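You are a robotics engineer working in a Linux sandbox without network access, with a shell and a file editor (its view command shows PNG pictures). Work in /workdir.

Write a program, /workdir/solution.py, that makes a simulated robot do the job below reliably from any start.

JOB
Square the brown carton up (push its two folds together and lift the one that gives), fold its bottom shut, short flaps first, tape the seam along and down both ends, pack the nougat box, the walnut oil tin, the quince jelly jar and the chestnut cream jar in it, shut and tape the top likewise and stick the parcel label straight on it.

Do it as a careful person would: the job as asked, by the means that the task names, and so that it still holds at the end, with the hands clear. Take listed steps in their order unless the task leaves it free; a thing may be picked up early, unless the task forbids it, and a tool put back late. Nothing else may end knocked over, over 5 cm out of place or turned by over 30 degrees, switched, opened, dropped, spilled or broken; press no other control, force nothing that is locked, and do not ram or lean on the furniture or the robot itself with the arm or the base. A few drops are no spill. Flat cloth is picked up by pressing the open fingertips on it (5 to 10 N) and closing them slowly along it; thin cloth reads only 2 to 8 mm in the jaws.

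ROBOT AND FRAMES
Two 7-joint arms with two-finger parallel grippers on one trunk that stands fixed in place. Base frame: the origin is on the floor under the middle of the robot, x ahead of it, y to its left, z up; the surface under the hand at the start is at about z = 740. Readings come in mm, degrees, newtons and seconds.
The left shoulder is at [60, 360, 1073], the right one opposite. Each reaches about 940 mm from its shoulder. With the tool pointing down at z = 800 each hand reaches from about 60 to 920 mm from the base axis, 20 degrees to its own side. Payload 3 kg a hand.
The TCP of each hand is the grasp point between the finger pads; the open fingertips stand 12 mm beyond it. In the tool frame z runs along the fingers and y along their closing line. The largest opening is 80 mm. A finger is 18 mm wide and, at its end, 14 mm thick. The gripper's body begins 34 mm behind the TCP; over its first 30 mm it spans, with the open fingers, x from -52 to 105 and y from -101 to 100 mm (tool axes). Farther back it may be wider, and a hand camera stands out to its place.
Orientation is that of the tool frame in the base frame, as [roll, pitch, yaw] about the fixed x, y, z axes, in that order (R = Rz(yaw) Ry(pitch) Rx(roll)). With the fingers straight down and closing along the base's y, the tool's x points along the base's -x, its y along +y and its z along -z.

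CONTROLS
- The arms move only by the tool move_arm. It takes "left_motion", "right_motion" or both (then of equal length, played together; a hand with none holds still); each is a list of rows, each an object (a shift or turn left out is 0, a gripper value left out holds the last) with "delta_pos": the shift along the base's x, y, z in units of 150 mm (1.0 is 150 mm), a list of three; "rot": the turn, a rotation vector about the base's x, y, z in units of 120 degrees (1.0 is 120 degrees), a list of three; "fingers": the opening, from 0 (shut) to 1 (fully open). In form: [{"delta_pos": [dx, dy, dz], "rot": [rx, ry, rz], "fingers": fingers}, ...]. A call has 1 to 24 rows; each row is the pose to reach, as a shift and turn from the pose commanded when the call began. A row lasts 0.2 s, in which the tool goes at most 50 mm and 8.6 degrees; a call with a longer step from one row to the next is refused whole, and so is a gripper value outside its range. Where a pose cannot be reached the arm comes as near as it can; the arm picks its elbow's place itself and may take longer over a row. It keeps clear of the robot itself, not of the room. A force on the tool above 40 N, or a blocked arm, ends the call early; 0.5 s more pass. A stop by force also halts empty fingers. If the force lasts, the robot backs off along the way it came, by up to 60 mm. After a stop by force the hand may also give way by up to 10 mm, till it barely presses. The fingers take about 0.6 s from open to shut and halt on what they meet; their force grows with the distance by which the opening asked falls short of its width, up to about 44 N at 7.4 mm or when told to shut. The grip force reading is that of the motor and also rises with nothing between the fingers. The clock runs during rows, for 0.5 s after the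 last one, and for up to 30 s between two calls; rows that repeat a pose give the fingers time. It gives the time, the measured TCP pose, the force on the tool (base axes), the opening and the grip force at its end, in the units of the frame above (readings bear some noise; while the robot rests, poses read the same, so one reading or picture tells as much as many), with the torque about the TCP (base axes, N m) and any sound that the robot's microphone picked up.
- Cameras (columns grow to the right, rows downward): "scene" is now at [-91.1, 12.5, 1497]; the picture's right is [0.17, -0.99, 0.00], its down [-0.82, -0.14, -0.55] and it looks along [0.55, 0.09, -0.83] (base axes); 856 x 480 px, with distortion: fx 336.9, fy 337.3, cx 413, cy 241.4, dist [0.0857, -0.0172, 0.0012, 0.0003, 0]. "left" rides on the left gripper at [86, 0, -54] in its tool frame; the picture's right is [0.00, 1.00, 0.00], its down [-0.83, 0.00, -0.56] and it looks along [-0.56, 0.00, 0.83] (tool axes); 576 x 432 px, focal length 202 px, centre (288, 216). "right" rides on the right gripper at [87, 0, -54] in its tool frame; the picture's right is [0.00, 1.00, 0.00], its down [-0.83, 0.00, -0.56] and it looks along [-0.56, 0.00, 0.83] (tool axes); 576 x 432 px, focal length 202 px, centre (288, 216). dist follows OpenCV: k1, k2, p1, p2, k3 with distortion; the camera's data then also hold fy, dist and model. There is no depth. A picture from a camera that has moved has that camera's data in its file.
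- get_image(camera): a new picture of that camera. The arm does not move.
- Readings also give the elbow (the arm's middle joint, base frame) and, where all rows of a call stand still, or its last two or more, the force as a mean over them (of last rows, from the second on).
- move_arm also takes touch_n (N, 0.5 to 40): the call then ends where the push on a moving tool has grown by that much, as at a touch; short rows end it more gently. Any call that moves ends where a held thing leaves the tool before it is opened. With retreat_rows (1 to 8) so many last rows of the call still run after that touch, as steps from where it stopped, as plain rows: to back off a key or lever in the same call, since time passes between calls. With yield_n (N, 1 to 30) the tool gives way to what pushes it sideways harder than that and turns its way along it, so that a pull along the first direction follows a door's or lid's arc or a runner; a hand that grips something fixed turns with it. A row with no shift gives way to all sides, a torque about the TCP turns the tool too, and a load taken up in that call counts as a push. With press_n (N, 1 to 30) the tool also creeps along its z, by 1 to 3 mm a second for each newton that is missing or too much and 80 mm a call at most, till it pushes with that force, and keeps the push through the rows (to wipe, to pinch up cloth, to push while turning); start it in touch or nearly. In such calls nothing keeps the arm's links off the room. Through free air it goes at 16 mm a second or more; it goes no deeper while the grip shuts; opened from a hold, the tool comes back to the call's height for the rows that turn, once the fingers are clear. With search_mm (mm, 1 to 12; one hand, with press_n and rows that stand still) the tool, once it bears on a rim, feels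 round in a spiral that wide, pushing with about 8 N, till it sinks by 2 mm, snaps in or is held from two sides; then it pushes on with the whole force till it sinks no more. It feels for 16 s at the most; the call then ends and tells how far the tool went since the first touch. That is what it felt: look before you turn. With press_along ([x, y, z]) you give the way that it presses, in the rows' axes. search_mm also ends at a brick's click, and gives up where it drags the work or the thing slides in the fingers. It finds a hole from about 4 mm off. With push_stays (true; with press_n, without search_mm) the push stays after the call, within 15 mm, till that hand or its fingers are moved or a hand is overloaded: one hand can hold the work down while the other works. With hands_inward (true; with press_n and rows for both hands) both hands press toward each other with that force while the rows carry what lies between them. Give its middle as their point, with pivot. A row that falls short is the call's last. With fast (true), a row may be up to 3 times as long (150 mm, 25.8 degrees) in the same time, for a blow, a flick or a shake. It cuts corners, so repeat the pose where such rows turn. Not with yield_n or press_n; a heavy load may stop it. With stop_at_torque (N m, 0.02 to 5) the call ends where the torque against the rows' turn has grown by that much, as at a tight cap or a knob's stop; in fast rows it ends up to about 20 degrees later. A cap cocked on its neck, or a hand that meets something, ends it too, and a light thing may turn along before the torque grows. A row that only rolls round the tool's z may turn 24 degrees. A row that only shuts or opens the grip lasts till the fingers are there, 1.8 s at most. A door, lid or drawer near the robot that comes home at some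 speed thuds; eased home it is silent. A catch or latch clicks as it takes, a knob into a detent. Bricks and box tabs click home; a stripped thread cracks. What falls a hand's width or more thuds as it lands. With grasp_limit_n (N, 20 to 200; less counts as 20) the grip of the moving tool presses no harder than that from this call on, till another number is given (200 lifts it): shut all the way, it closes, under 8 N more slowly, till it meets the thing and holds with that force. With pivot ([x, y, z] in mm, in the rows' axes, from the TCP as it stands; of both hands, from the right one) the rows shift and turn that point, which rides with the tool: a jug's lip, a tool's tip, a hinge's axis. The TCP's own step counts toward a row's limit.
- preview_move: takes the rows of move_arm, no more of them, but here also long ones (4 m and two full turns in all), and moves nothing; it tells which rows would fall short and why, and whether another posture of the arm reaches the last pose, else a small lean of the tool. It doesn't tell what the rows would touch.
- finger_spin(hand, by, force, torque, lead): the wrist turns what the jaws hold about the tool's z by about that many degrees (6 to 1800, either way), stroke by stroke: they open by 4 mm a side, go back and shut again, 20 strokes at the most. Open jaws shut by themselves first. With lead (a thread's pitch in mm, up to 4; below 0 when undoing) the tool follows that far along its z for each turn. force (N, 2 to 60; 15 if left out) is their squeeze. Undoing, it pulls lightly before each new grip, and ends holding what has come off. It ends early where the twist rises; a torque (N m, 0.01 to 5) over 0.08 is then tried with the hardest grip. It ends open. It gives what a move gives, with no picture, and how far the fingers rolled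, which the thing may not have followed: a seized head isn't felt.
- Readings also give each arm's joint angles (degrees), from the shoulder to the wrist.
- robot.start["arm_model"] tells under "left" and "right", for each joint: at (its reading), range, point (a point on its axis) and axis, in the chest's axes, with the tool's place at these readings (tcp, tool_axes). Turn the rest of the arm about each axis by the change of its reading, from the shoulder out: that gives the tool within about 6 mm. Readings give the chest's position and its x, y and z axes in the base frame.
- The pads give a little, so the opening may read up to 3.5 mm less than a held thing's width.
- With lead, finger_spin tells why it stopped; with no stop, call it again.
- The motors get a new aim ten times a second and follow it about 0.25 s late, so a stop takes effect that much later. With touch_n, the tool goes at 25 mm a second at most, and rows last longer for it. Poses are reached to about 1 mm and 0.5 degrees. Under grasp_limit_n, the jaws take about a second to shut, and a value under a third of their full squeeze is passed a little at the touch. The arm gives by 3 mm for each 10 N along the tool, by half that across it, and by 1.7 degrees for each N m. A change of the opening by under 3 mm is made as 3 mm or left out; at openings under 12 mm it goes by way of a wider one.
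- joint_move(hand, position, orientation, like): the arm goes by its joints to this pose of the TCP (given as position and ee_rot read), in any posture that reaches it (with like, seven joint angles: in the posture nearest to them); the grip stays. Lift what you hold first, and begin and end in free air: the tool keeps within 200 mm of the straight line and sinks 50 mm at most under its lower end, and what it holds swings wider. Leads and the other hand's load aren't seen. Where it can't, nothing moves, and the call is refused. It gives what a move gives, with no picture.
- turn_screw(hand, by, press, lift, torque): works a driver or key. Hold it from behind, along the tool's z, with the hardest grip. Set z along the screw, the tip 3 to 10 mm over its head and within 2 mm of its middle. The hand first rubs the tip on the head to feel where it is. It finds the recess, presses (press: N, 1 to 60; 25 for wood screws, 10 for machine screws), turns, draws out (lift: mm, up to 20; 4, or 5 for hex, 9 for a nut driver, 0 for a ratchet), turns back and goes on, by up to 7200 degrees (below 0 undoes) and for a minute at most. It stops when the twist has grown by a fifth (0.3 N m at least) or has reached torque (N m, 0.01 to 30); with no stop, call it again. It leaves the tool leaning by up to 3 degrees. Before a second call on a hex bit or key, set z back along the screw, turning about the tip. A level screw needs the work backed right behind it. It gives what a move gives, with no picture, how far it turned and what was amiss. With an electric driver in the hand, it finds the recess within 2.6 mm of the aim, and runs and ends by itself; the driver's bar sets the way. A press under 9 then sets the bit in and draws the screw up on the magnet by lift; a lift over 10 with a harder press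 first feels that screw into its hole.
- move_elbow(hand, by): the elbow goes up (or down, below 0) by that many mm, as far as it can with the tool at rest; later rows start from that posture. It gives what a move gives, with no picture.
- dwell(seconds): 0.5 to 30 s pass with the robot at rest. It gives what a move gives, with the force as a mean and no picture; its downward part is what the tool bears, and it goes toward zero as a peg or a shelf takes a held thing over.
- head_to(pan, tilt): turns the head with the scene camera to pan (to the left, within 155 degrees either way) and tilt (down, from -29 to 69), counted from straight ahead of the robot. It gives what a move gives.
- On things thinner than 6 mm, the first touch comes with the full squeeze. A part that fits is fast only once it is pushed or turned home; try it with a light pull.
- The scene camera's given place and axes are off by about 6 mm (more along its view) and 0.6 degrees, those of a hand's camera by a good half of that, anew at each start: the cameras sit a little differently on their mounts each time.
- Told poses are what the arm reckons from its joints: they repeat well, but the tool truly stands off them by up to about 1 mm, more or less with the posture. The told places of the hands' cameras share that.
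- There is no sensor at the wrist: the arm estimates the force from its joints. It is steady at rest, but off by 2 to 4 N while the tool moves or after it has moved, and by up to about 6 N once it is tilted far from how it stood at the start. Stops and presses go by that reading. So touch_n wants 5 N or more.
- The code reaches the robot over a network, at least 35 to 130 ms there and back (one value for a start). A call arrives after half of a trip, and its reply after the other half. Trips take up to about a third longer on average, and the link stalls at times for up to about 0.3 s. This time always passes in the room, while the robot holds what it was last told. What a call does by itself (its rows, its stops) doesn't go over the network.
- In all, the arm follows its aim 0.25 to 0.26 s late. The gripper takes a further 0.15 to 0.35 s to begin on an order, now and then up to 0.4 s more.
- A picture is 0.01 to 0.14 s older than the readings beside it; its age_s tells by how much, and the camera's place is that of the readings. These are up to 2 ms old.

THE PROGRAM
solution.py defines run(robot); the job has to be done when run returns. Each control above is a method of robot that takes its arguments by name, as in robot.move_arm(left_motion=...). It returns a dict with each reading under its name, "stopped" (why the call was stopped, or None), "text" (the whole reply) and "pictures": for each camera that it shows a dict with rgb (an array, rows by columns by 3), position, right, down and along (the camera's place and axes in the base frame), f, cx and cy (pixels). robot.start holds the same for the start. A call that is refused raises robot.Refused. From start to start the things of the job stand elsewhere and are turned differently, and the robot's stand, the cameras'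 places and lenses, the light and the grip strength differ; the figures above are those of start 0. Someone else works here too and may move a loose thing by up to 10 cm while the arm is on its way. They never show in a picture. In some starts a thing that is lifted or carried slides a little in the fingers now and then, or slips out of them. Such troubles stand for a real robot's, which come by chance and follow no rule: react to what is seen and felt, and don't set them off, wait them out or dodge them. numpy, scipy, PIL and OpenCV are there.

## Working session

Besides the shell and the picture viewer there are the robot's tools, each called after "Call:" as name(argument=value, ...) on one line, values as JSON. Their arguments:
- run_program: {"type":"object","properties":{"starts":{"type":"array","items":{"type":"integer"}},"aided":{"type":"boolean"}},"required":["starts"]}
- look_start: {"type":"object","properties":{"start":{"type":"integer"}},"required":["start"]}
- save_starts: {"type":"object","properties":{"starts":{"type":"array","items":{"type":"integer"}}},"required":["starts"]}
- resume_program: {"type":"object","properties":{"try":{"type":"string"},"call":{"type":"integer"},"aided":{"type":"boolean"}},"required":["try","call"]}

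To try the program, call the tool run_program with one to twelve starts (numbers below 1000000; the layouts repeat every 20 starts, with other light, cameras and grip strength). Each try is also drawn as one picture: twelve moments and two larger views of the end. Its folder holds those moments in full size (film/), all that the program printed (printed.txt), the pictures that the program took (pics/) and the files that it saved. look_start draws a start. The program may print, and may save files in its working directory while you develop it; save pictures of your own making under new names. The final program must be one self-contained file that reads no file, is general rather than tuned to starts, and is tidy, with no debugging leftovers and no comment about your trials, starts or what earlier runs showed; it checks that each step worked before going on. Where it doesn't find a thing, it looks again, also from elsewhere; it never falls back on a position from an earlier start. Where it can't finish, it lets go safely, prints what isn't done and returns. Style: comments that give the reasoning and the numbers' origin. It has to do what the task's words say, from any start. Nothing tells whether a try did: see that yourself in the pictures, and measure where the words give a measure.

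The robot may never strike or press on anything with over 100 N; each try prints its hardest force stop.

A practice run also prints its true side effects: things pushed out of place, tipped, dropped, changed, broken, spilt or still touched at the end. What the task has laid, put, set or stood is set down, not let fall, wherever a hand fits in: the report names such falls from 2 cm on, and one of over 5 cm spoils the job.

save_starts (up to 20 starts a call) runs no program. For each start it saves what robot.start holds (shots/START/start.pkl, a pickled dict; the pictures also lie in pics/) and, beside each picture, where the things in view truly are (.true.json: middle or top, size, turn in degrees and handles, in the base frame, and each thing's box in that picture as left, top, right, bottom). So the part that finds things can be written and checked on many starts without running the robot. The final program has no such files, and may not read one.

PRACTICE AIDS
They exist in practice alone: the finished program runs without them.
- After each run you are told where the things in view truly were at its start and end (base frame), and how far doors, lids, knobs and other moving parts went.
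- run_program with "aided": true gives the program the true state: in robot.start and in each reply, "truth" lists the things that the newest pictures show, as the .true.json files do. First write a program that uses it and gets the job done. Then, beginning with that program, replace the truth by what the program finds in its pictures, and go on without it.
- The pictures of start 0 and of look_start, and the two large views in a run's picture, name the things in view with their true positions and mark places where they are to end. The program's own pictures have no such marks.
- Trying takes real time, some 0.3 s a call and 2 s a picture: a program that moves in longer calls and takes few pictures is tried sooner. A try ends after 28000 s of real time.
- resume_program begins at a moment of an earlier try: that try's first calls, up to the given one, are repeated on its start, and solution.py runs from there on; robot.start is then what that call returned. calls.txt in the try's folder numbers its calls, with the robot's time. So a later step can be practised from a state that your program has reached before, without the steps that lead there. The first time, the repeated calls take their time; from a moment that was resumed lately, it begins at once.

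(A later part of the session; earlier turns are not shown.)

View /workdir/v/c118_end.png

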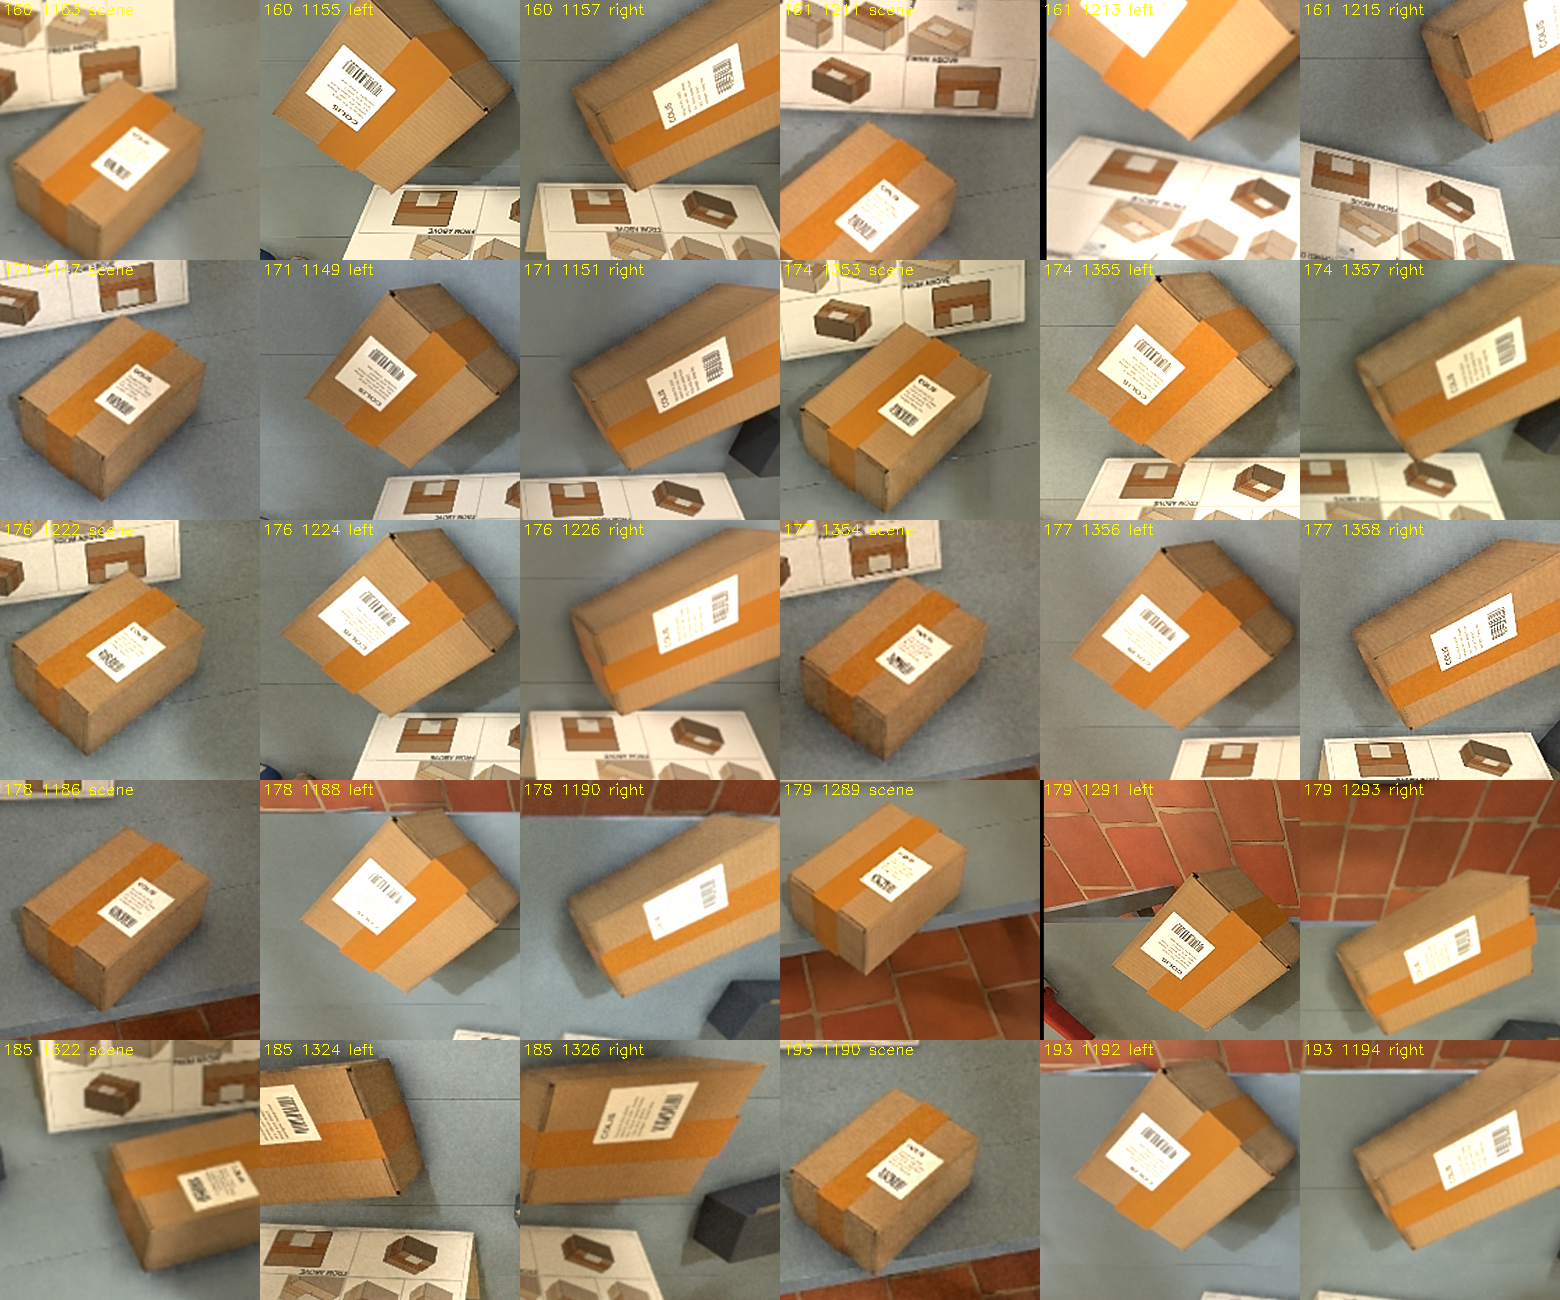

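View /workdir/v/c118_pack.png

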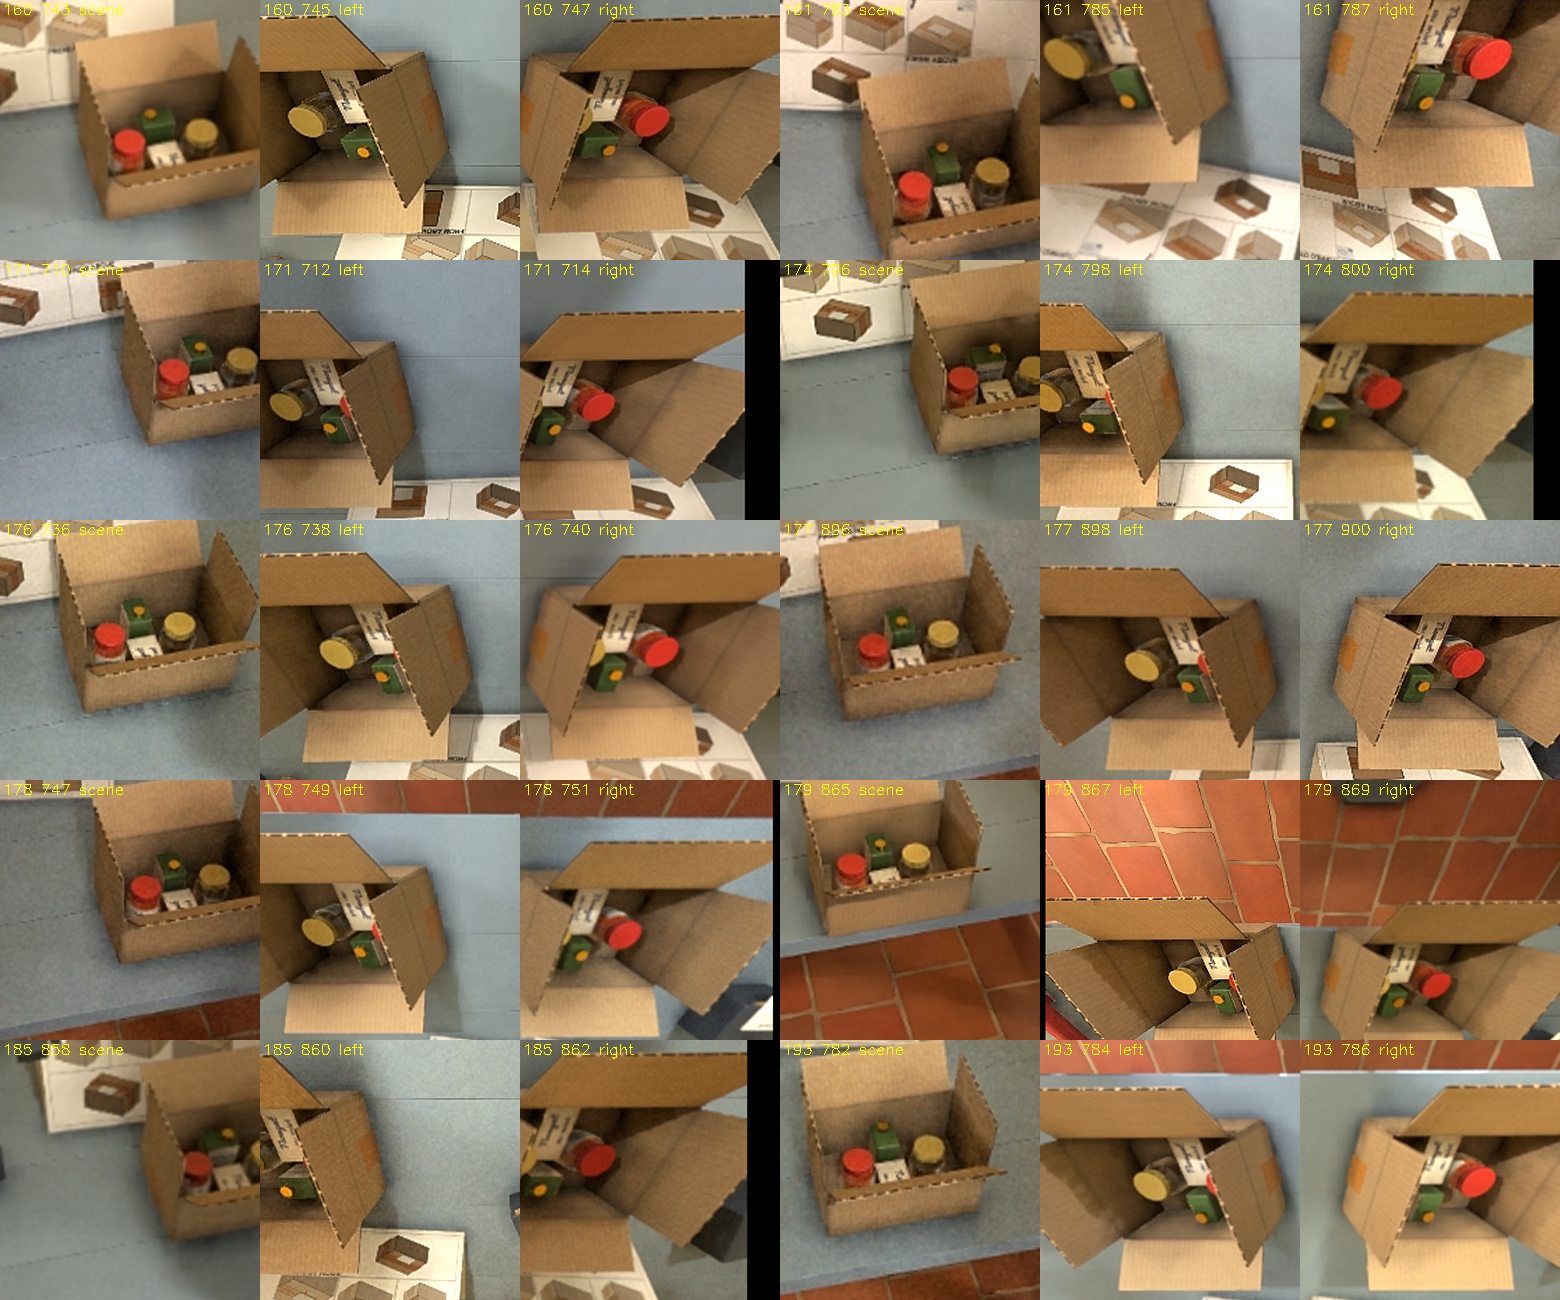

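View /workdir/v/c118_bottom.png

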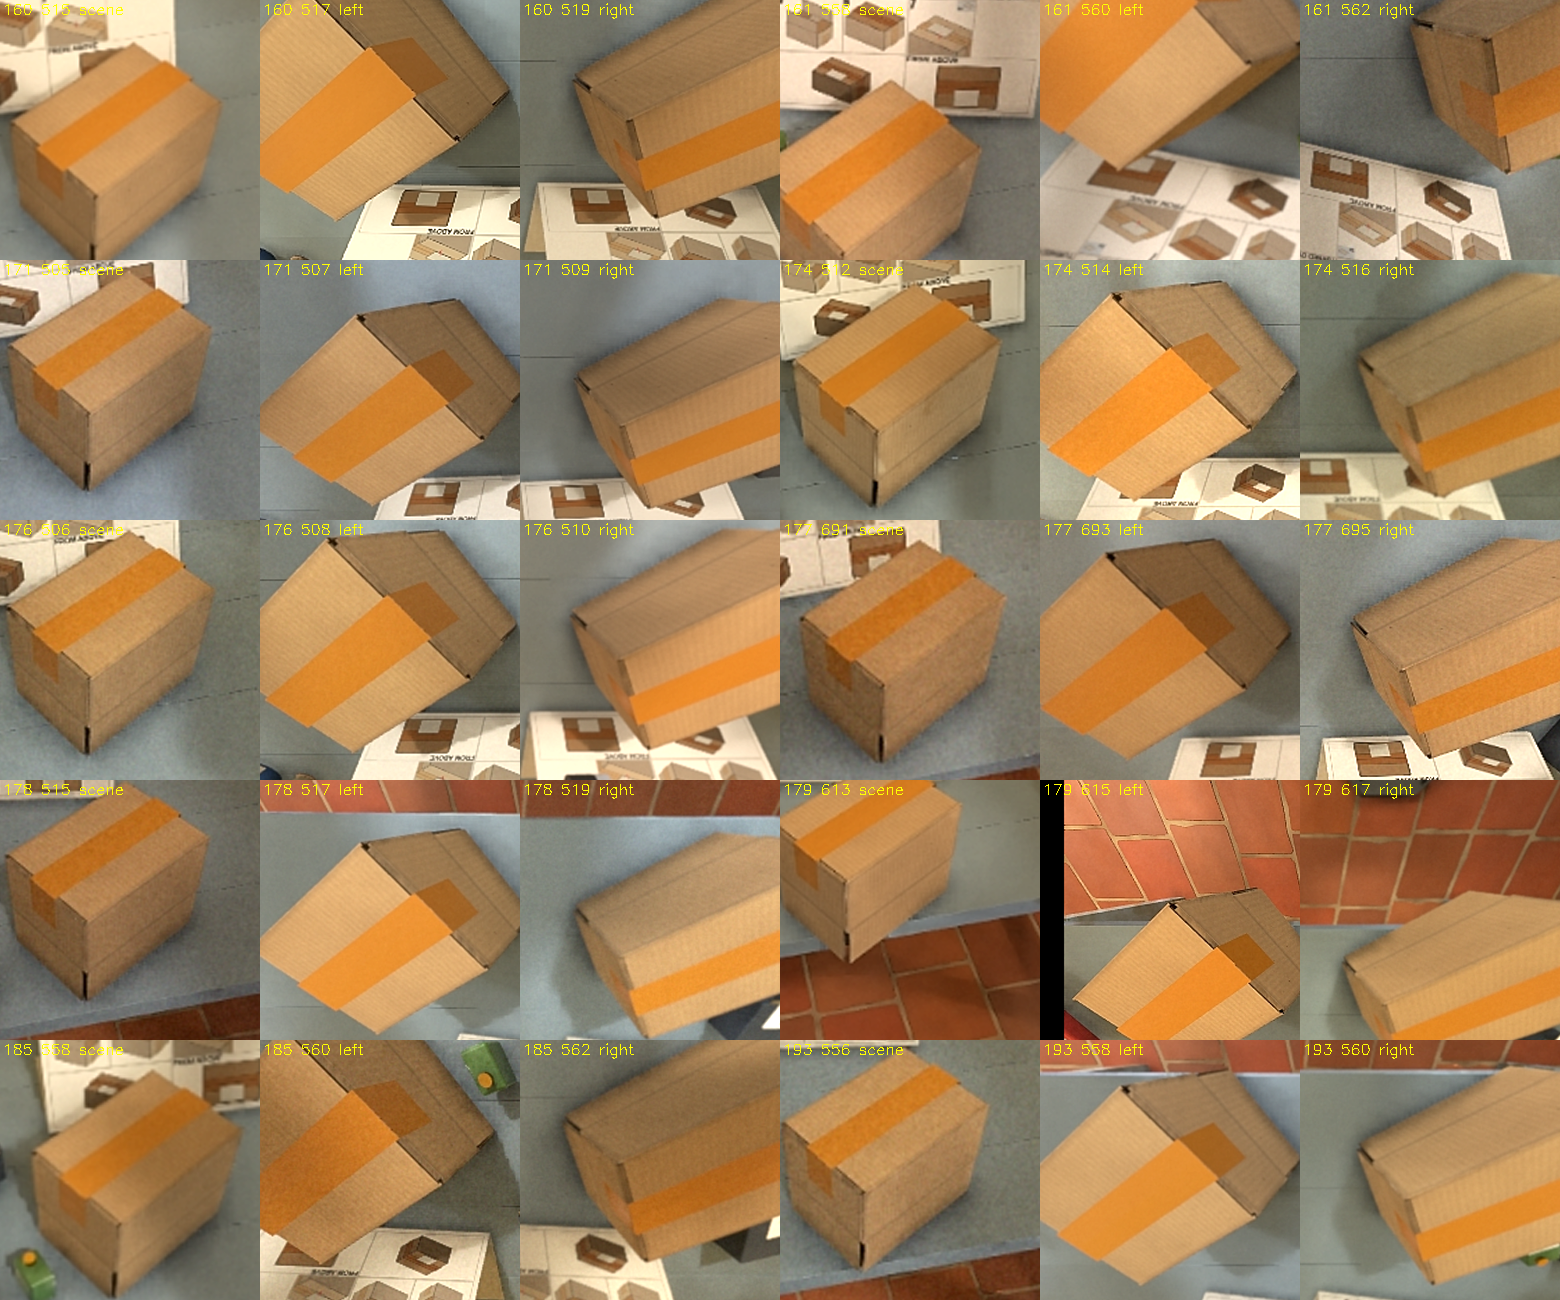

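```bash
cd /workdir; cat dev/dryjar.py; cat dev/rs; grep -n "STANCES\b" src/c_things.py | head; sed -n '/^STANCES/,/^}/p' src/c_things.py; grep -n "def leaning" -A12 src/a_motion.py; grep -n "def ease" -A22 src/a_motion.py
```

```text
import sys
src=open('/workdir/dev/dry.py').read(); src=src[:src.index("if os.environ.get('ONLY')")]
exec(src)
import builtins; P=builtins.print
def case(n,foot,yaw,name=QUINCE,packed=True):
    S.update(L=LAY[n],tape={1:0,-1:0},things={}); OUT.clear(); r=Dry(n); j=Job(r); S['job']=j; j.carton=j.eyes.survey(); j.station=vec(500,-250,740)
    j.things[GUN]=KINDS[GUN].body.put((460,-740),195); j.carton=Carton(j.station,-90,lying=False,shut_below=True,flaps=[-45,0,-45,0])
    for g in GOODS[:3]: del j.things[g]
    if foot is None:
        while True:
            foot=vec(rng.uniform(300,680),rng.uniform(-100,400),740); b=STANCES[name][1].body.put(foot,yaw,1)
            if j.eyes.table.distance(foot)<-40 and min(t.distance(b.points(15)).min() for t in [*j.things.values(),j.carton.block()])>3: break
    j.things[name]=STANCES[name][1].body.put(foot,yaw,1); gaps=[]
    old=r.move_arm
    def mv(**k): o=old(**k); gaps.append(meet(r)); return o
    r.move_arm=mv
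    try: j.move_good(name,j.station+Y*280,j.carton.block().points(25)); res='ok'
    except Trouble as e: res=str(e)[:40]
    P(n,np.round(foot[:2]),round(yaw),res,'meet',round(min(gaps,default=0)),OUT[1:3],'feeder',j.things[FEEDER].foot[:2].round(),flush=True)
rng=np.random.default_rng(int(sys.argv[1]))
if sys.argv[1]=='0': case(0,vec(357,265,740),-94); case(17,vec(466,297,740),52)
for k in range(int(sys.argv[2])): case(int(rng.integers(20)),None,rng.uniform(-180,180))
#!/usr/bin/env python3
# rs [TRYDIR STEP] [until=K] : builds the development solution.py, optionally resuming from a checkpoint
import sys,glob,pickle,base64,os
os.chdir('/workdir')
s=''.join(open(f).read() for f in sorted(glob.glob(os.environ.get('SRC','src')+'/[a-d]_*.py'))+['dev/aid.py'])
a=[x for x in sys.argv[1:] if '=' not in x]
for x in sys.argv[1:]:
    if '=' in x: s+='\n%s=%s\n'%(x.split("=")[0].upper(),x.split("=",1)[1])
if a:
    d=sorted(glob.glob('runs/%s*'%a[0]))[0]; raw=open(f'{d}/ck_{a[1]}.pkl','rb').read()
    s+='\nRESUME=%r\n'%base64.b64encode(raw); print(os.path.basename(d),'call',pickle.loads(raw)['n'])
open('solution.py','w').write(s); compile(s,'solution.py','exec')
105:STANCES = {name: [kind] for name, kind in KINDS.items()}
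107:STANCES[GUN].append(tumbled(GUN, turn(X, 180), 29, {
111:STANCES[GUN] += [tumbled(GUN, R, height, {'red': [box((-151, -30), (-28, -7), (12, 41))],
116:    STANCES[jar].append(tumbled(jar, turn(Y, 93), 26, {colour: lid, 'warm': lid + [drum(0, 0, 23, (3, 39))]}))
119:    STANCES[TIN].append(tumbled(TIN, turn(Y, 90) @ turn(Z, side), 18 if side % 180 else 26, label | KINDS[TIN].shape))
223:            kind, around = STANCES[name][stance], near
231:        score, thing = max(map(fit, range(len(STANCES[name]) if name in self.lost else 1)), key=lambda pair: pair[0])
STANCES = {name: [kind] for name, kind in KINDS.items()}
# Upturned, its side plate hides all of the roll but a crescent of tape, and a part of the hub.
STANCES[GUN].append(tumbled(GUN, turn(X, 180), 29, {
    'red': [box((-151, -40), (-28, -7), (12, 41)), HUB[HUB[:, 1] > 22] - Z * 48],
    'tape': [np.array([vec(37, 10, z) + r * heading(a + b) for r, z in ((36, 6), (53, 6), (53, 54))
                       for b in (0, 15, 30)]) for a in range(15, 165, 30)]}))
STANCES[GUN] += [tumbled(GUN, R, height, {'red': [box((-151, -30), (-28, -7), (12, 41))],
                                          'tape': [drum(37, 10, 53, (6, 54))]})
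                 for R, height in ((turn(Y, -21) @ turn(X, -90), 50), (turn(Y, -6.5) @ turn(X, 90), 45))]
for jar in (QUINCE, CHESTNUT):                              # a jar may lie on its side
    (colour, lid), = KINDS[jar].shape.items()
    STANCES[jar].append(tumbled(jar, turn(Y, 93), 26, {colour: lid, 'warm': lid + [drum(0, 0, 23, (3, 39))]}))
for side in (0, 90, 180, 270):                              # the tin may lie on any side; the cap shows its top end
    label = {'paper': [TIN_LABEL]} if side == 270 else {}   # on top
    STANCES[TIN].append(tumbled(TIN, turn(Y, 90) @ turn(Z, side), 18 if side % 180 else 26, label | KINDS[TIN].shape))
# In the carton's shade the goods' colours (as in COLOURS) are counted from that of its flaps.
INSIDE = {NOUGAT: ((-0.4, -0.1), (0.08, 9), ANY), TIN: ((-9, -0.2), (-9, 0), ANY), QUINCE: ((0.6, 9), ANY, ANY),
          CHESTNUT: ((-0.15, 0.03), (-0.9, -0.2), (-0.6, 9))}
CLEARLY = 0.42                   # things in plain view fit better than this, and look-alikes worse
CAMERAS = ('scene',) + HANDS


def outline(shape, numbers):
    """A shape's first colour, which has the sharpest edges, for a thing at [x, y, yaw]."""
    colour = next(iter(shape))
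    return {colour: put(shape[colour], numbers, numbers[2])}


def slipped(grip, numbers):
    """A grip on the gun (the hand's pose in the gun's axes) after a slide along it and up, and a swing."""
    return grip[0] + vec(numbers[0], 0, numbers[1]), turn(Y, numbers[2]) @ grip[1]


def camera_of(picture):
    return vec(*picture['position']), np.column_stack([picture[axis] for axis in ('right', 'down', 'along')])


class Eyes:
    """Finds things and keeps the rig's list of them up to date."""

    def __init__(self, rig):
        self.rig, self.things, self.table, self.views = rig, rig.things, None, []
        self.lost = set()                                   # things that may lie anywhere and any way up
        self.screen = self.mouth = np.zeros((0, 3))         # the carton's bulk, which may hide them, and its opening
        self.errors, self.table_tones, self.mounts = {name: np.zeros(6) for name in CAMERAS}, {}, {}
        for hand in HANDS:                                  # so that a hand sees in the same frame as it moves
            (p, R), (position, axes) = rig.pose(hand), camera_of(rig.reply['pictures'][hand])
            self.mounts[hand] = R.T @ (position - p), R.T @ axes

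    def view(self, name):
        rig = self.rig
        rig.call('dwell', seconds=0.5)                      # a picture is up to 0.14 s old: the arm must have settled
        picture = rig.robot.get_image(camera=name)['pictures'][name]
        told = camera_of(picture)
        if name in HANDS:
            p, R = rig.aim[name] = rig.pose(name)
            told = p + R @ self.mounts[name][0], R @ self.mounts[name][1]
        view = View(name, picture, told, self.errors[name])
        for hand in HANDS:
            if hand == name:                                # the fingers begin at row 268, the body at row 365
                gap = max(0, int(0.85 * rig.width(hand)) - 8)
                view.clear[365:] = view.clear[268:, :288 - gap] = view.clear[268:, 288 + gap:] = 0
                continue
            centres, radii = rig.arms[hand].balls(rig.joints(hand))
            view.hide([centre + box(*[(-r, r)] * 3) * 0.9 for centre, r in zip(centres[0], radii)])
            view.hide([rig.arms[hand].points[0] + box((-90, 90), (-80, 80), (-330, 0))])
        if name not in self.table_tones:
            self.table_tones[name] = view.table_tone()
        view.tones -= np.float32(self.table_tones[name])
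        return view

    def glance(self, hand, point, camera):
        """A view with the fingers down over a point and the camera on the given side; none if there is no way."""
        pose = self.rig.arms[hand].within((point, leaning(camera)), 770)
        if self.rig.room([at_height(pose, CLEAR), pose], hand_points(80)) < 15 or not self.rig.ease(**{hand: [pose]}):
            return []
        self.rig.prepare(fingers=80, **{hand: [pose]})
        self.rig.move(**{hand: pose})
        return [self.view(hand)]

    def overview(self, point, spread=300):
        """Views from the head and from a hand on either side of a point."""
        rig = self.rig
        for hand in HANDS:
            with suppress(Trouble):
                rig.rise(hand)
        leftward = point[1] > np.mean([rig.aim[hand][0][1] for hand in HANDS])
        for hand in HANDS if leftward else HANDS[::-1]:     # the leading hand makes room for the other
            spot = vec(max(point[0] - 70, 400), point[1] + (spread if hand == 'left' else -spread), CLEAR)
            with suppress(Trouble):
                rig.prepare(**{hand: [rig.arms[hand].within((spot, leaning(-X)))]})
        self.views = [self.view(name) for name in CAMERAS]
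        return self.views

    def narrowed(self, view, name):
        """For a lost thing: the floor and the goods, which may look like it, are painted over; the rest is a gap."""
        keep = view.covered(Plan(self.table.foot, self.table.half[:2], 10).points.reshape(-1, 3))
        for good in set(GOODS) & set(self.things) - {name}:
            keep *= 1 - view.covered(self.things[good].points())
        card = view.covered(self.screen) * (view.mask('card') > view.mask(next(iter(KINDS[name].shape))) + 0.3)
        gaps, feeder = [card, view.covered(self.mouth)], self.things[FEEDER]
        if name in (NOUGAT, TIN):                           # these are as white as the leaflet and the parcel label
            gaps += [view.covered(self.things[LEAFLET].points()), view.covered(*put([LABEL], feeder.foot, feeder.yaw)),
                     view.covered(feeder.points()) * (view.mask('dark') > 0.5)]
        gap, view = np.max(gaps, 0), copy(view)
        view.tones, view.clear, view.masks = view.tones * keep[..., None], view.clear * (1 - gap), {}
        return view

    def spot(self, name, views, near=None, reach=130, sure=0.3, also=()):
        """Looks for a thing in these views, near a place or all over the table; True if it is there."""
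        others = [thing for other, thing in self.things.items() if other != name] + list(also)
        views = [self.narrowed(view, name) for view in views] if name in self.lost and near is None else views

        def allowed(points):
            feet = points * (1, 1, 0) + Z * (TABLE + 5)
            return (self.table.distance(feet) < 0) & np.all([thing.distance(feet) > 10 for thing in others], 0)

        def fit(stance):
            kind, around = STANCES[name][stance], near
            if near is None:                                # this is rough, as the outline changes across the table
                around = search(views, kind.shape, self.table.foot, self.table.half[:2], kind.yaws, allowed)[0]
            foot, yaw, score = search(views, kind.shape, around, reach, kind.yaws, allowed)
            numbers, found = adjust(views, lambda n: outline(kind.shape, n), [*foot[:2], yaw], [10, 10, 6])
            note('  check' if also else '  spot', name, numbers, round(score, 2), round(found, 2), *versus(self, name, numbers), *[stance] * (name in self.lost))
            return score * (found > sure - 0.1), kind.body.put(numbers, numbers[2], stance)

        score, thing = max(map(fit, range(len(STANCES[name]) if name in self.lost else 1)), key=lambda pair: pair[0])
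        if score > sure:
            self.things[name] = thing
        return score > sure

    def seek(self, name, views, lesser=()):
        """Searches the table in these views, then in others from all along it, and at last with lesser demands."""
        last = self.things.get(name, self.table).foot
        places = sorted((vec(self.table.foot[0] - 150, y, TABLE) for y in (150, -150, -450)),
                        key=lambda place: distance(place, last))
        looks = []
        for views in chain([views], (self.overview(place, 200) for place in places)):
            if self.spot(name, views, sure=CLEARLY):
                return True
            looks.append(views)
        return any(self.spot(name, views, sure=sure) for sure in lesser for views in looks)

    def find(self, name, views):
        """Finds a thing near its last place, else anywhere. It may be partly hidden: a closer look precedes a grip."""
        if name not in self.things or name in self.lost or not self.spot(name, views, self.things[name].foot):
            self.lost |= {name} & set(GOODS) & set(self.things)
            if not self.seek(name, views, (0.36, 0.3)):
                raise Trouble(f'the {name} is nowhere to be seen')
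        return self.things[name]

    def fit_carton(self, views, guesses, reach, yaws):
        """The carton that explains the views best, starting from these guesses, and how much of it was found."""
        fits = [(search(views, guess.shape(), guess.foot, reach, guess.yaw + yaws), guess) for guess in guesses]
        (foot, yaw, score), carton = max(fits, key=lambda fit: fit[0][2])
        carton, expected = carton.but(foot=foot, yaw=yaw), carton.flaps

        def carton_at(n):
            return carton.but(foot=n, yaw=n[2], skew=n[3], flaps=n[4:])

        def merit(k, angle):
            """A flap shows by the outline and by its three free edges; one that is hidden stays as expected."""
            parts = carton.but(flaps=np.where(np.arange(4) == k, angle, carton.flaps)).parts()
            _, along, _, half, _ = carton.wall(SIDES[k])
            rim = [carton.on_flap(SIDES[k], angle, length, CARD / 2) + along * (half - CARD) * end
                   for length, end in ((15, -1), (FLAP, -1), (FLAP, 1), (15, 1))]
            return sum(view.agreement('card', parts) + 700 * sum(map(view.contrast, rim, rim[1:]))
                       for view in views) - 3 * abs(angle - expected[k])

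        for flap_doubt in (2, 6):
            numbers, found = adjust(views, lambda n: {'card': carton_at(n).parts()},
                                    [*carton.foot[:2], carton.yaw, carton.skew, *carton.flaps],
                                    [10, 10, 4, 4] + [flap_doubt] * 4)
            carton = carton_at(numbers)
            for k in (0, 1, 2, 3, 0, 2) * (flap_doubt == 2 and not carton.lying and not carton.shut_above):
                carton.flaps[k] = max(range(-60, 93, 2), key=lambda angle: merit(k, angle))
        note('  carton', numbers, round(score, 2), round(found, 2), *versus(self, 'carton', carton))
        return carton, min(score, found)

    def carton(self, *guesses):
        """The carton as it stands now; the guesses say how it may stand."""
        for spread, reach, swing in ((300, 130, 20), (220, 300, 44), (380, 300, 44)):
            views = self.overview(guesses[0].foot, spread)
            carton, quality = self.fit_carton(views, guesses, reach, np.arange(-swing, swing + 1, 4))
            if quality > 0.5:
                self.screen, self.mouth = carton.block().points(50), carton.mouth()
                for name in KINDS:                          # someone may have moved them
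                    if name in self.things:
                        self.spot(name, views, self.things[name].foot, sure=CLEARLY, also=[carton.block()])
                return carton
        raise Trouble('the carton does not look as it should')

    def shows_inside(self, carton, name):
        """True if a view shows 500 square mm of a good's colour in the carton: a third of a jar's lid."""
        self.rig.park('left')                               # its floor only shows from straight above
        for view in self.views + self.glance('right', level(carton.foot + X * 60, 1020), -X):
            flaps = np.max([view.covered(part) for part in carton.parts()[1::3]], 0) * view.clear > 0
            if flaps.any():
                tones = cv2.blur(view.tones, (3, 3))[view.covered(carton.mouth()) * view.clear > 0]
                low, high = np.transpose(INSIDE[name]) + np.median(view.tones[flaps], 0)
                position, axes = view.camera()
                pixel = (carton.middle - position) @ axes[:, 2] / view.focal[0]
                note('    inside', name, view.name, round(np.all((tones > low) & (tones < high), 1).sum() * pixel ** 2))
                if np.all((tones > low) & (tones < high), 1).sum() * pixel ** 2 > 500:
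                    return True
        return False

    def gun_in_hand(self, grip, lying=None):
        """How far the gun has slid (along it, up) and swung in the right hand's grip, from the dark gap round its hub.

        The first look, while it still lies, also learns two numbers that stay: how far it is aside and rolled.
        """
        view, hand, middle = self.view('right'), self.rig.aim['right'], HUB.mean(0)
        gap = cv2.morphologyEx(view.tones[..., 0] + view.tones[..., 2], cv2.MORPH_BLACKHAT, np.ones((13, 13), np.uint8))
        view.masks['hub'] = 1 - np.minimum(gap / 0.6, 1)    # the gap, up to 10 pixels wide, shows in any light

        def hub(numbers):
            p, R = compose(hand, inverse(slipped(grip, numbers)))
            return {'hub': [((HUB - middle) @ turn(X, numbers[4]).T + middle + Y * numbers[3]) @ R.T + p]}

        start, doubt = (np.zeros(5), [4, 4, 2, 4, 2]) if lying is None else (lying, [4, 1, 6, 0.3, 0.3])
        numbers, found = adjust([view], hub, start, doubt, reaches=(40, 24, 12, 6, 4))
        note('  hub', numbers, round(found, 2))
        if found < 0.35:
            raise Trouble('the tape gun does not sit in the hand as it should')
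        return numbers

    @staticmethod
    def taped(views, start, end, across):
        """True if tape shows along a line on the carton: it is much less blue than the card beside it."""
        points = np.linspace(start, end, 15)[:, None] + np.outer((-50, -9, 9, 50), across)
        seen = np.zeros(len(points), bool)
        for view in views:
            pixels = view.project(points)
            blue = view.sample(view.tones[..., 1], pixels)
            less = blue[:, [0, 3]].mean(1) - blue[:, 1:3].mean(1)
            seen |= (less > 0.18) & (view.sample(view.clear, pixels).min(1) > 0.99)
            note('    tape', view.name, np.round(np.percentile(less, [0, 20, 50, 100]) * 100), view.sample(view.clear, pixels).min(1).mean().round(1))
        return seen.mean() > 0.75

    def survey(self):
        """Finds everything and learns from that how the cameras sit on their mounts; gives the flat carton."""
        self.rig.park(*HANDS)
        self.rig.call('head_to', pan=-12, tilt=52)          # at the middle of the arms' common reach
        views = [self.view(name) for name in CAMERAS]
        middle = search(views, {'table': [box((-360, 360), (-700, 700), (-1, 0))]}, vec(700, -200), 300, [0])[0]
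        self.table = Block((0, 0, 0), (720, 1400, 2000)).put(middle, 0)
        self.things['oddments'] = Block((250, -535, 60), (110, 170, 120)).put(middle, 0)  # in the far right corner
        guess = Carton(middle - X * 180, -90, lying=True, skew=2)
        flat, quality = self.fit_carton(views, [guess], 300, np.arange(-44, 45, 4))
        flat = flat if quality > 0.5 else self.carton(guess)
        for name in KINDS:
            self.find(name, views)
        # Views with the wrist turned three ways, far and near, tell a shift of a camera from a turn.
        marks = [FEEDER, NOUGAT, GUN]
        feeder, nougat, gun = (self.things[name].foot for name in marks)
        for hand, far, near in (('right', flat.foot, [gun]), ('left', (flat.foot + feeder) / 2, [feeder, nougat])):
            self.rig.park(HANDS[hand == 'left'])
            for camera in (-X, Y, -Y):
                views += self.glance(hand, level(far, 1000), camera)
            for point in near:
                views += self.glance(hand, level(point, 900), -X)
        shapes = [flat.but(skew=2, flaps=[0] * 4).shape()] + [KINDS[name].shape for name in marks]

        def scene(n):
            parts = {}
            for shape, numbers in zip(shapes, n[18:].reshape(-1, 3)):
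                for colour, more in outline(shape, numbers).items():
                    parts[colour] = parts.get(colour, []) + more
            return parts

        places = [(*thing.foot[:2], thing.yaw) for thing in [flat] + [self.things[name] for name in marks]]
        doubts = np.repeat([7, 0.6, 3.5, 0.35, 3.5, 0.35], 3)             # the mounts' stated errors
        numbers, _ = adjust(views, scene, np.r_[np.zeros(18), np.ravel(places)], np.r_[doubts, [15, 15, 4] * 4],
                            lambda n, view: n[6 * CAMERAS.index(view.name):][:6], (14, 10, 6, 4, 3, 3))
        note('calibrated', numbers[:18], round(_, 2))
        for name, error in zip(CAMERAS, numbers[:18].reshape(3, 6)):
            self.errors[name][:] = error
        for name in KINDS:                                  # anew, as an arm may have hidden a good at first
            self.spot(name, views, None if name in GOODS else self.things[name].foot, 60)
        return Carton(numbers[18:], numbers[20], lying=True, skew=2)
61:def leaning(camera, towards=X, degrees=0):
62-    """Fingers down with the camera on the given side, then the wrist tipped towards a direction."""
63-    return turn(np.cross(Z, towards), degrees) @ frame(-Z, camera)
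64-
65-
66-def place(point, R, spot=(0, 0, 12)):
67-    """The pose that puts a spot of the hand (tool axes; by default the fingertips' end) on a point."""
68-    return point - R @ vec(*spot), R
69-
70-
71-def compose(outer, inner):
72-    return outer[0] + outer[1] @ inner[0], outer[1] @ inner[1]
73-
222:    def ease(self, q, other):
223-        """How comfortable postures are: in degrees from the nearest joint limit, and in room (3 mm count as one)."""
224-        margin = np.degrees(np.minimum(q - self.limits[:, 0], self.limits[:, 1] - q))
225-        lean, roll, elbow = np.degrees(q[:, 1:4].T)         # the elbow stays on top; at 27 degrees it is stretched
226-        margin[:, 1:4] = np.minimum(margin[:, 1:4] + (0, 0, 3), np.c_[lean + 80, 115 - np.abs(roll), (elbow - 33) / 2])
227-        margin = np.column_stack([margin] + [np.degrees(np.abs(q - bad).max(1)) - 8 for bad in self.refused])
228-        agility = np.linalg.svd(self.jacobian(*self.forward(q)[:2]), compute_uv=False)[:, -1]      # 0 where singular
229-        centres, radii = self.balls(q)
230-        base = self.points[0]
231-        column = np.linalg.norm(centres[:, 8:] - np.minimum(base, base + Z * (centres[:, 8:, 2:] - base[2])), axis=2)
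232-        room = [(column - radii[8:] - 75).min(1),                       # the arm's own base
233-                (centres[:, :9, 2] - radii[:9]).min(1) - 900,           # elbow and forearm stay high
234-                (centres[:, 9:16, 2] - radii[9:16]).min(1) - TABLE - 20]
235-        room += [(thing.distance(centres[:, :14]) - radii[:14]).min(1) for thing in self.things.values()]
236-        if other is not None:                               # hand against hand is settled by each step's design
237-            gaps = np.linalg.norm(centres[:, :, None] - other[0], axis=3) - radii[:, None] - other[1]
238-            gaps[:, :8] -= 45                               # the robot itself keeps farther off the upper links
239-            gaps[:, 8:, :8] -= 45
240-            room += [gaps[:, :16].min((1, 2)), gaps[:, :, :16].min((1, 2))]
241-        return np.minimum(margin.min(1), 120 * agility - 4), np.min(room, 0) / 3
242-
243-    def follow(self, q, rows, others):
244-        """The least ease (in joints, in room) of each start posture along the rows, and the postures on the way."""
--
362:        def ease(way):
363-            joints, _, trail = arm.follow(self.joints(hand), way, [None] * len(way))
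364-            return min(6, joints[0], 6 + arm.ease(trail[:, -1], self.standing_by(hand, 1)[0])[1][0])
365-
366-        for hand in hands:
367-            arm, low = self.arms[hand], self.aim[hand]
368-            if low[0][2] < CLEAR - 5:
369-                free, R = arm.within(at_height(low, max(low[0][2], 940)), 790), low[1]
370-                turns = [R, frame(-Z, R[:, 0] + 1e-3 * X)] + [turn(Z, angle) @ R for angle in (25, -25, 60, -60)]
371-                ends = [arm.hover((low[0] + aside, end))
372-                        for aside in (0, X * 100, Y * 200 * np.sign(arm.points[0, 1])) for end in turns]
373-                ways = [subdivide(self.aim, {hand: [free, end]}, 45, 8)[hand] for end in ends]
374-                self.move(**{hand: max(ways, key=ease)})
375-
376-    def plan(self, hand, rows, others, loaded=False):
377-        """Ways to begin these rows, best first, as (ease, rows that lead there or None, postures on the way)."""
378-        arm, now = self.arms[hand], self.joints(hand)
379-        q = arm.postures(rows[0], now)
380-        leads = [None] * len(q)
381-        up = arm.hover(self.aim[hand])
382-        middle = between(up, rows[0], 0.5)
383-        for via in (middle, (middle[0], turn(Z, 180) @ middle[1])):       # the wrist may turn either way round
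384-            lead = subdivide(self.aim, {hand: [up, via, rows[0]]}, 60, 12)[hand]
--
423:    def ease(self, **ways):
424-        """How well the hands can follow these ways; 0 if they can't."""
425-        return min(plans[0][0] if plans else 0 for plans in self.choices(self.rows_for(ways)).values())
426-
427-    def prepare(self, fingers=None, loaded=False, but=None, **ways):
428-        """Brings the hands over the start of their ways, in postures from which the whole ways can be followed.
429-
430-        They must keep clear of all things but the one named.
431-        """
432-        self.rise(*ways)
433-        rows = self.rows_for(ways)
434-        choices = self.choices(rows, loaded)
435-        for hand, plans in choices.items():
436-            note('  plan', hand, *[(round(e), lead is not None, np.degrees(t[0]).round()) for e, lead, t in plans[:1]])
437-            if not plans:
438-                raise Cramped(f'the {hand} arm has no posture for this step')
439-            if self.room(rows[hand], hand_points(self.width(hand) if fingers is None else fingers), but) < 0:
440-                raise Cramped(f'something is in the way of the {hand} hand')
441-        for hand, plans in choices.items():
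442-            self.bring(hand, rows[hand][0], plans, loaded)
443-            if fingers is not None and abs(self.width(hand) - fingers) > 1:
444-                self.grip(hand, fingers)
445-
```

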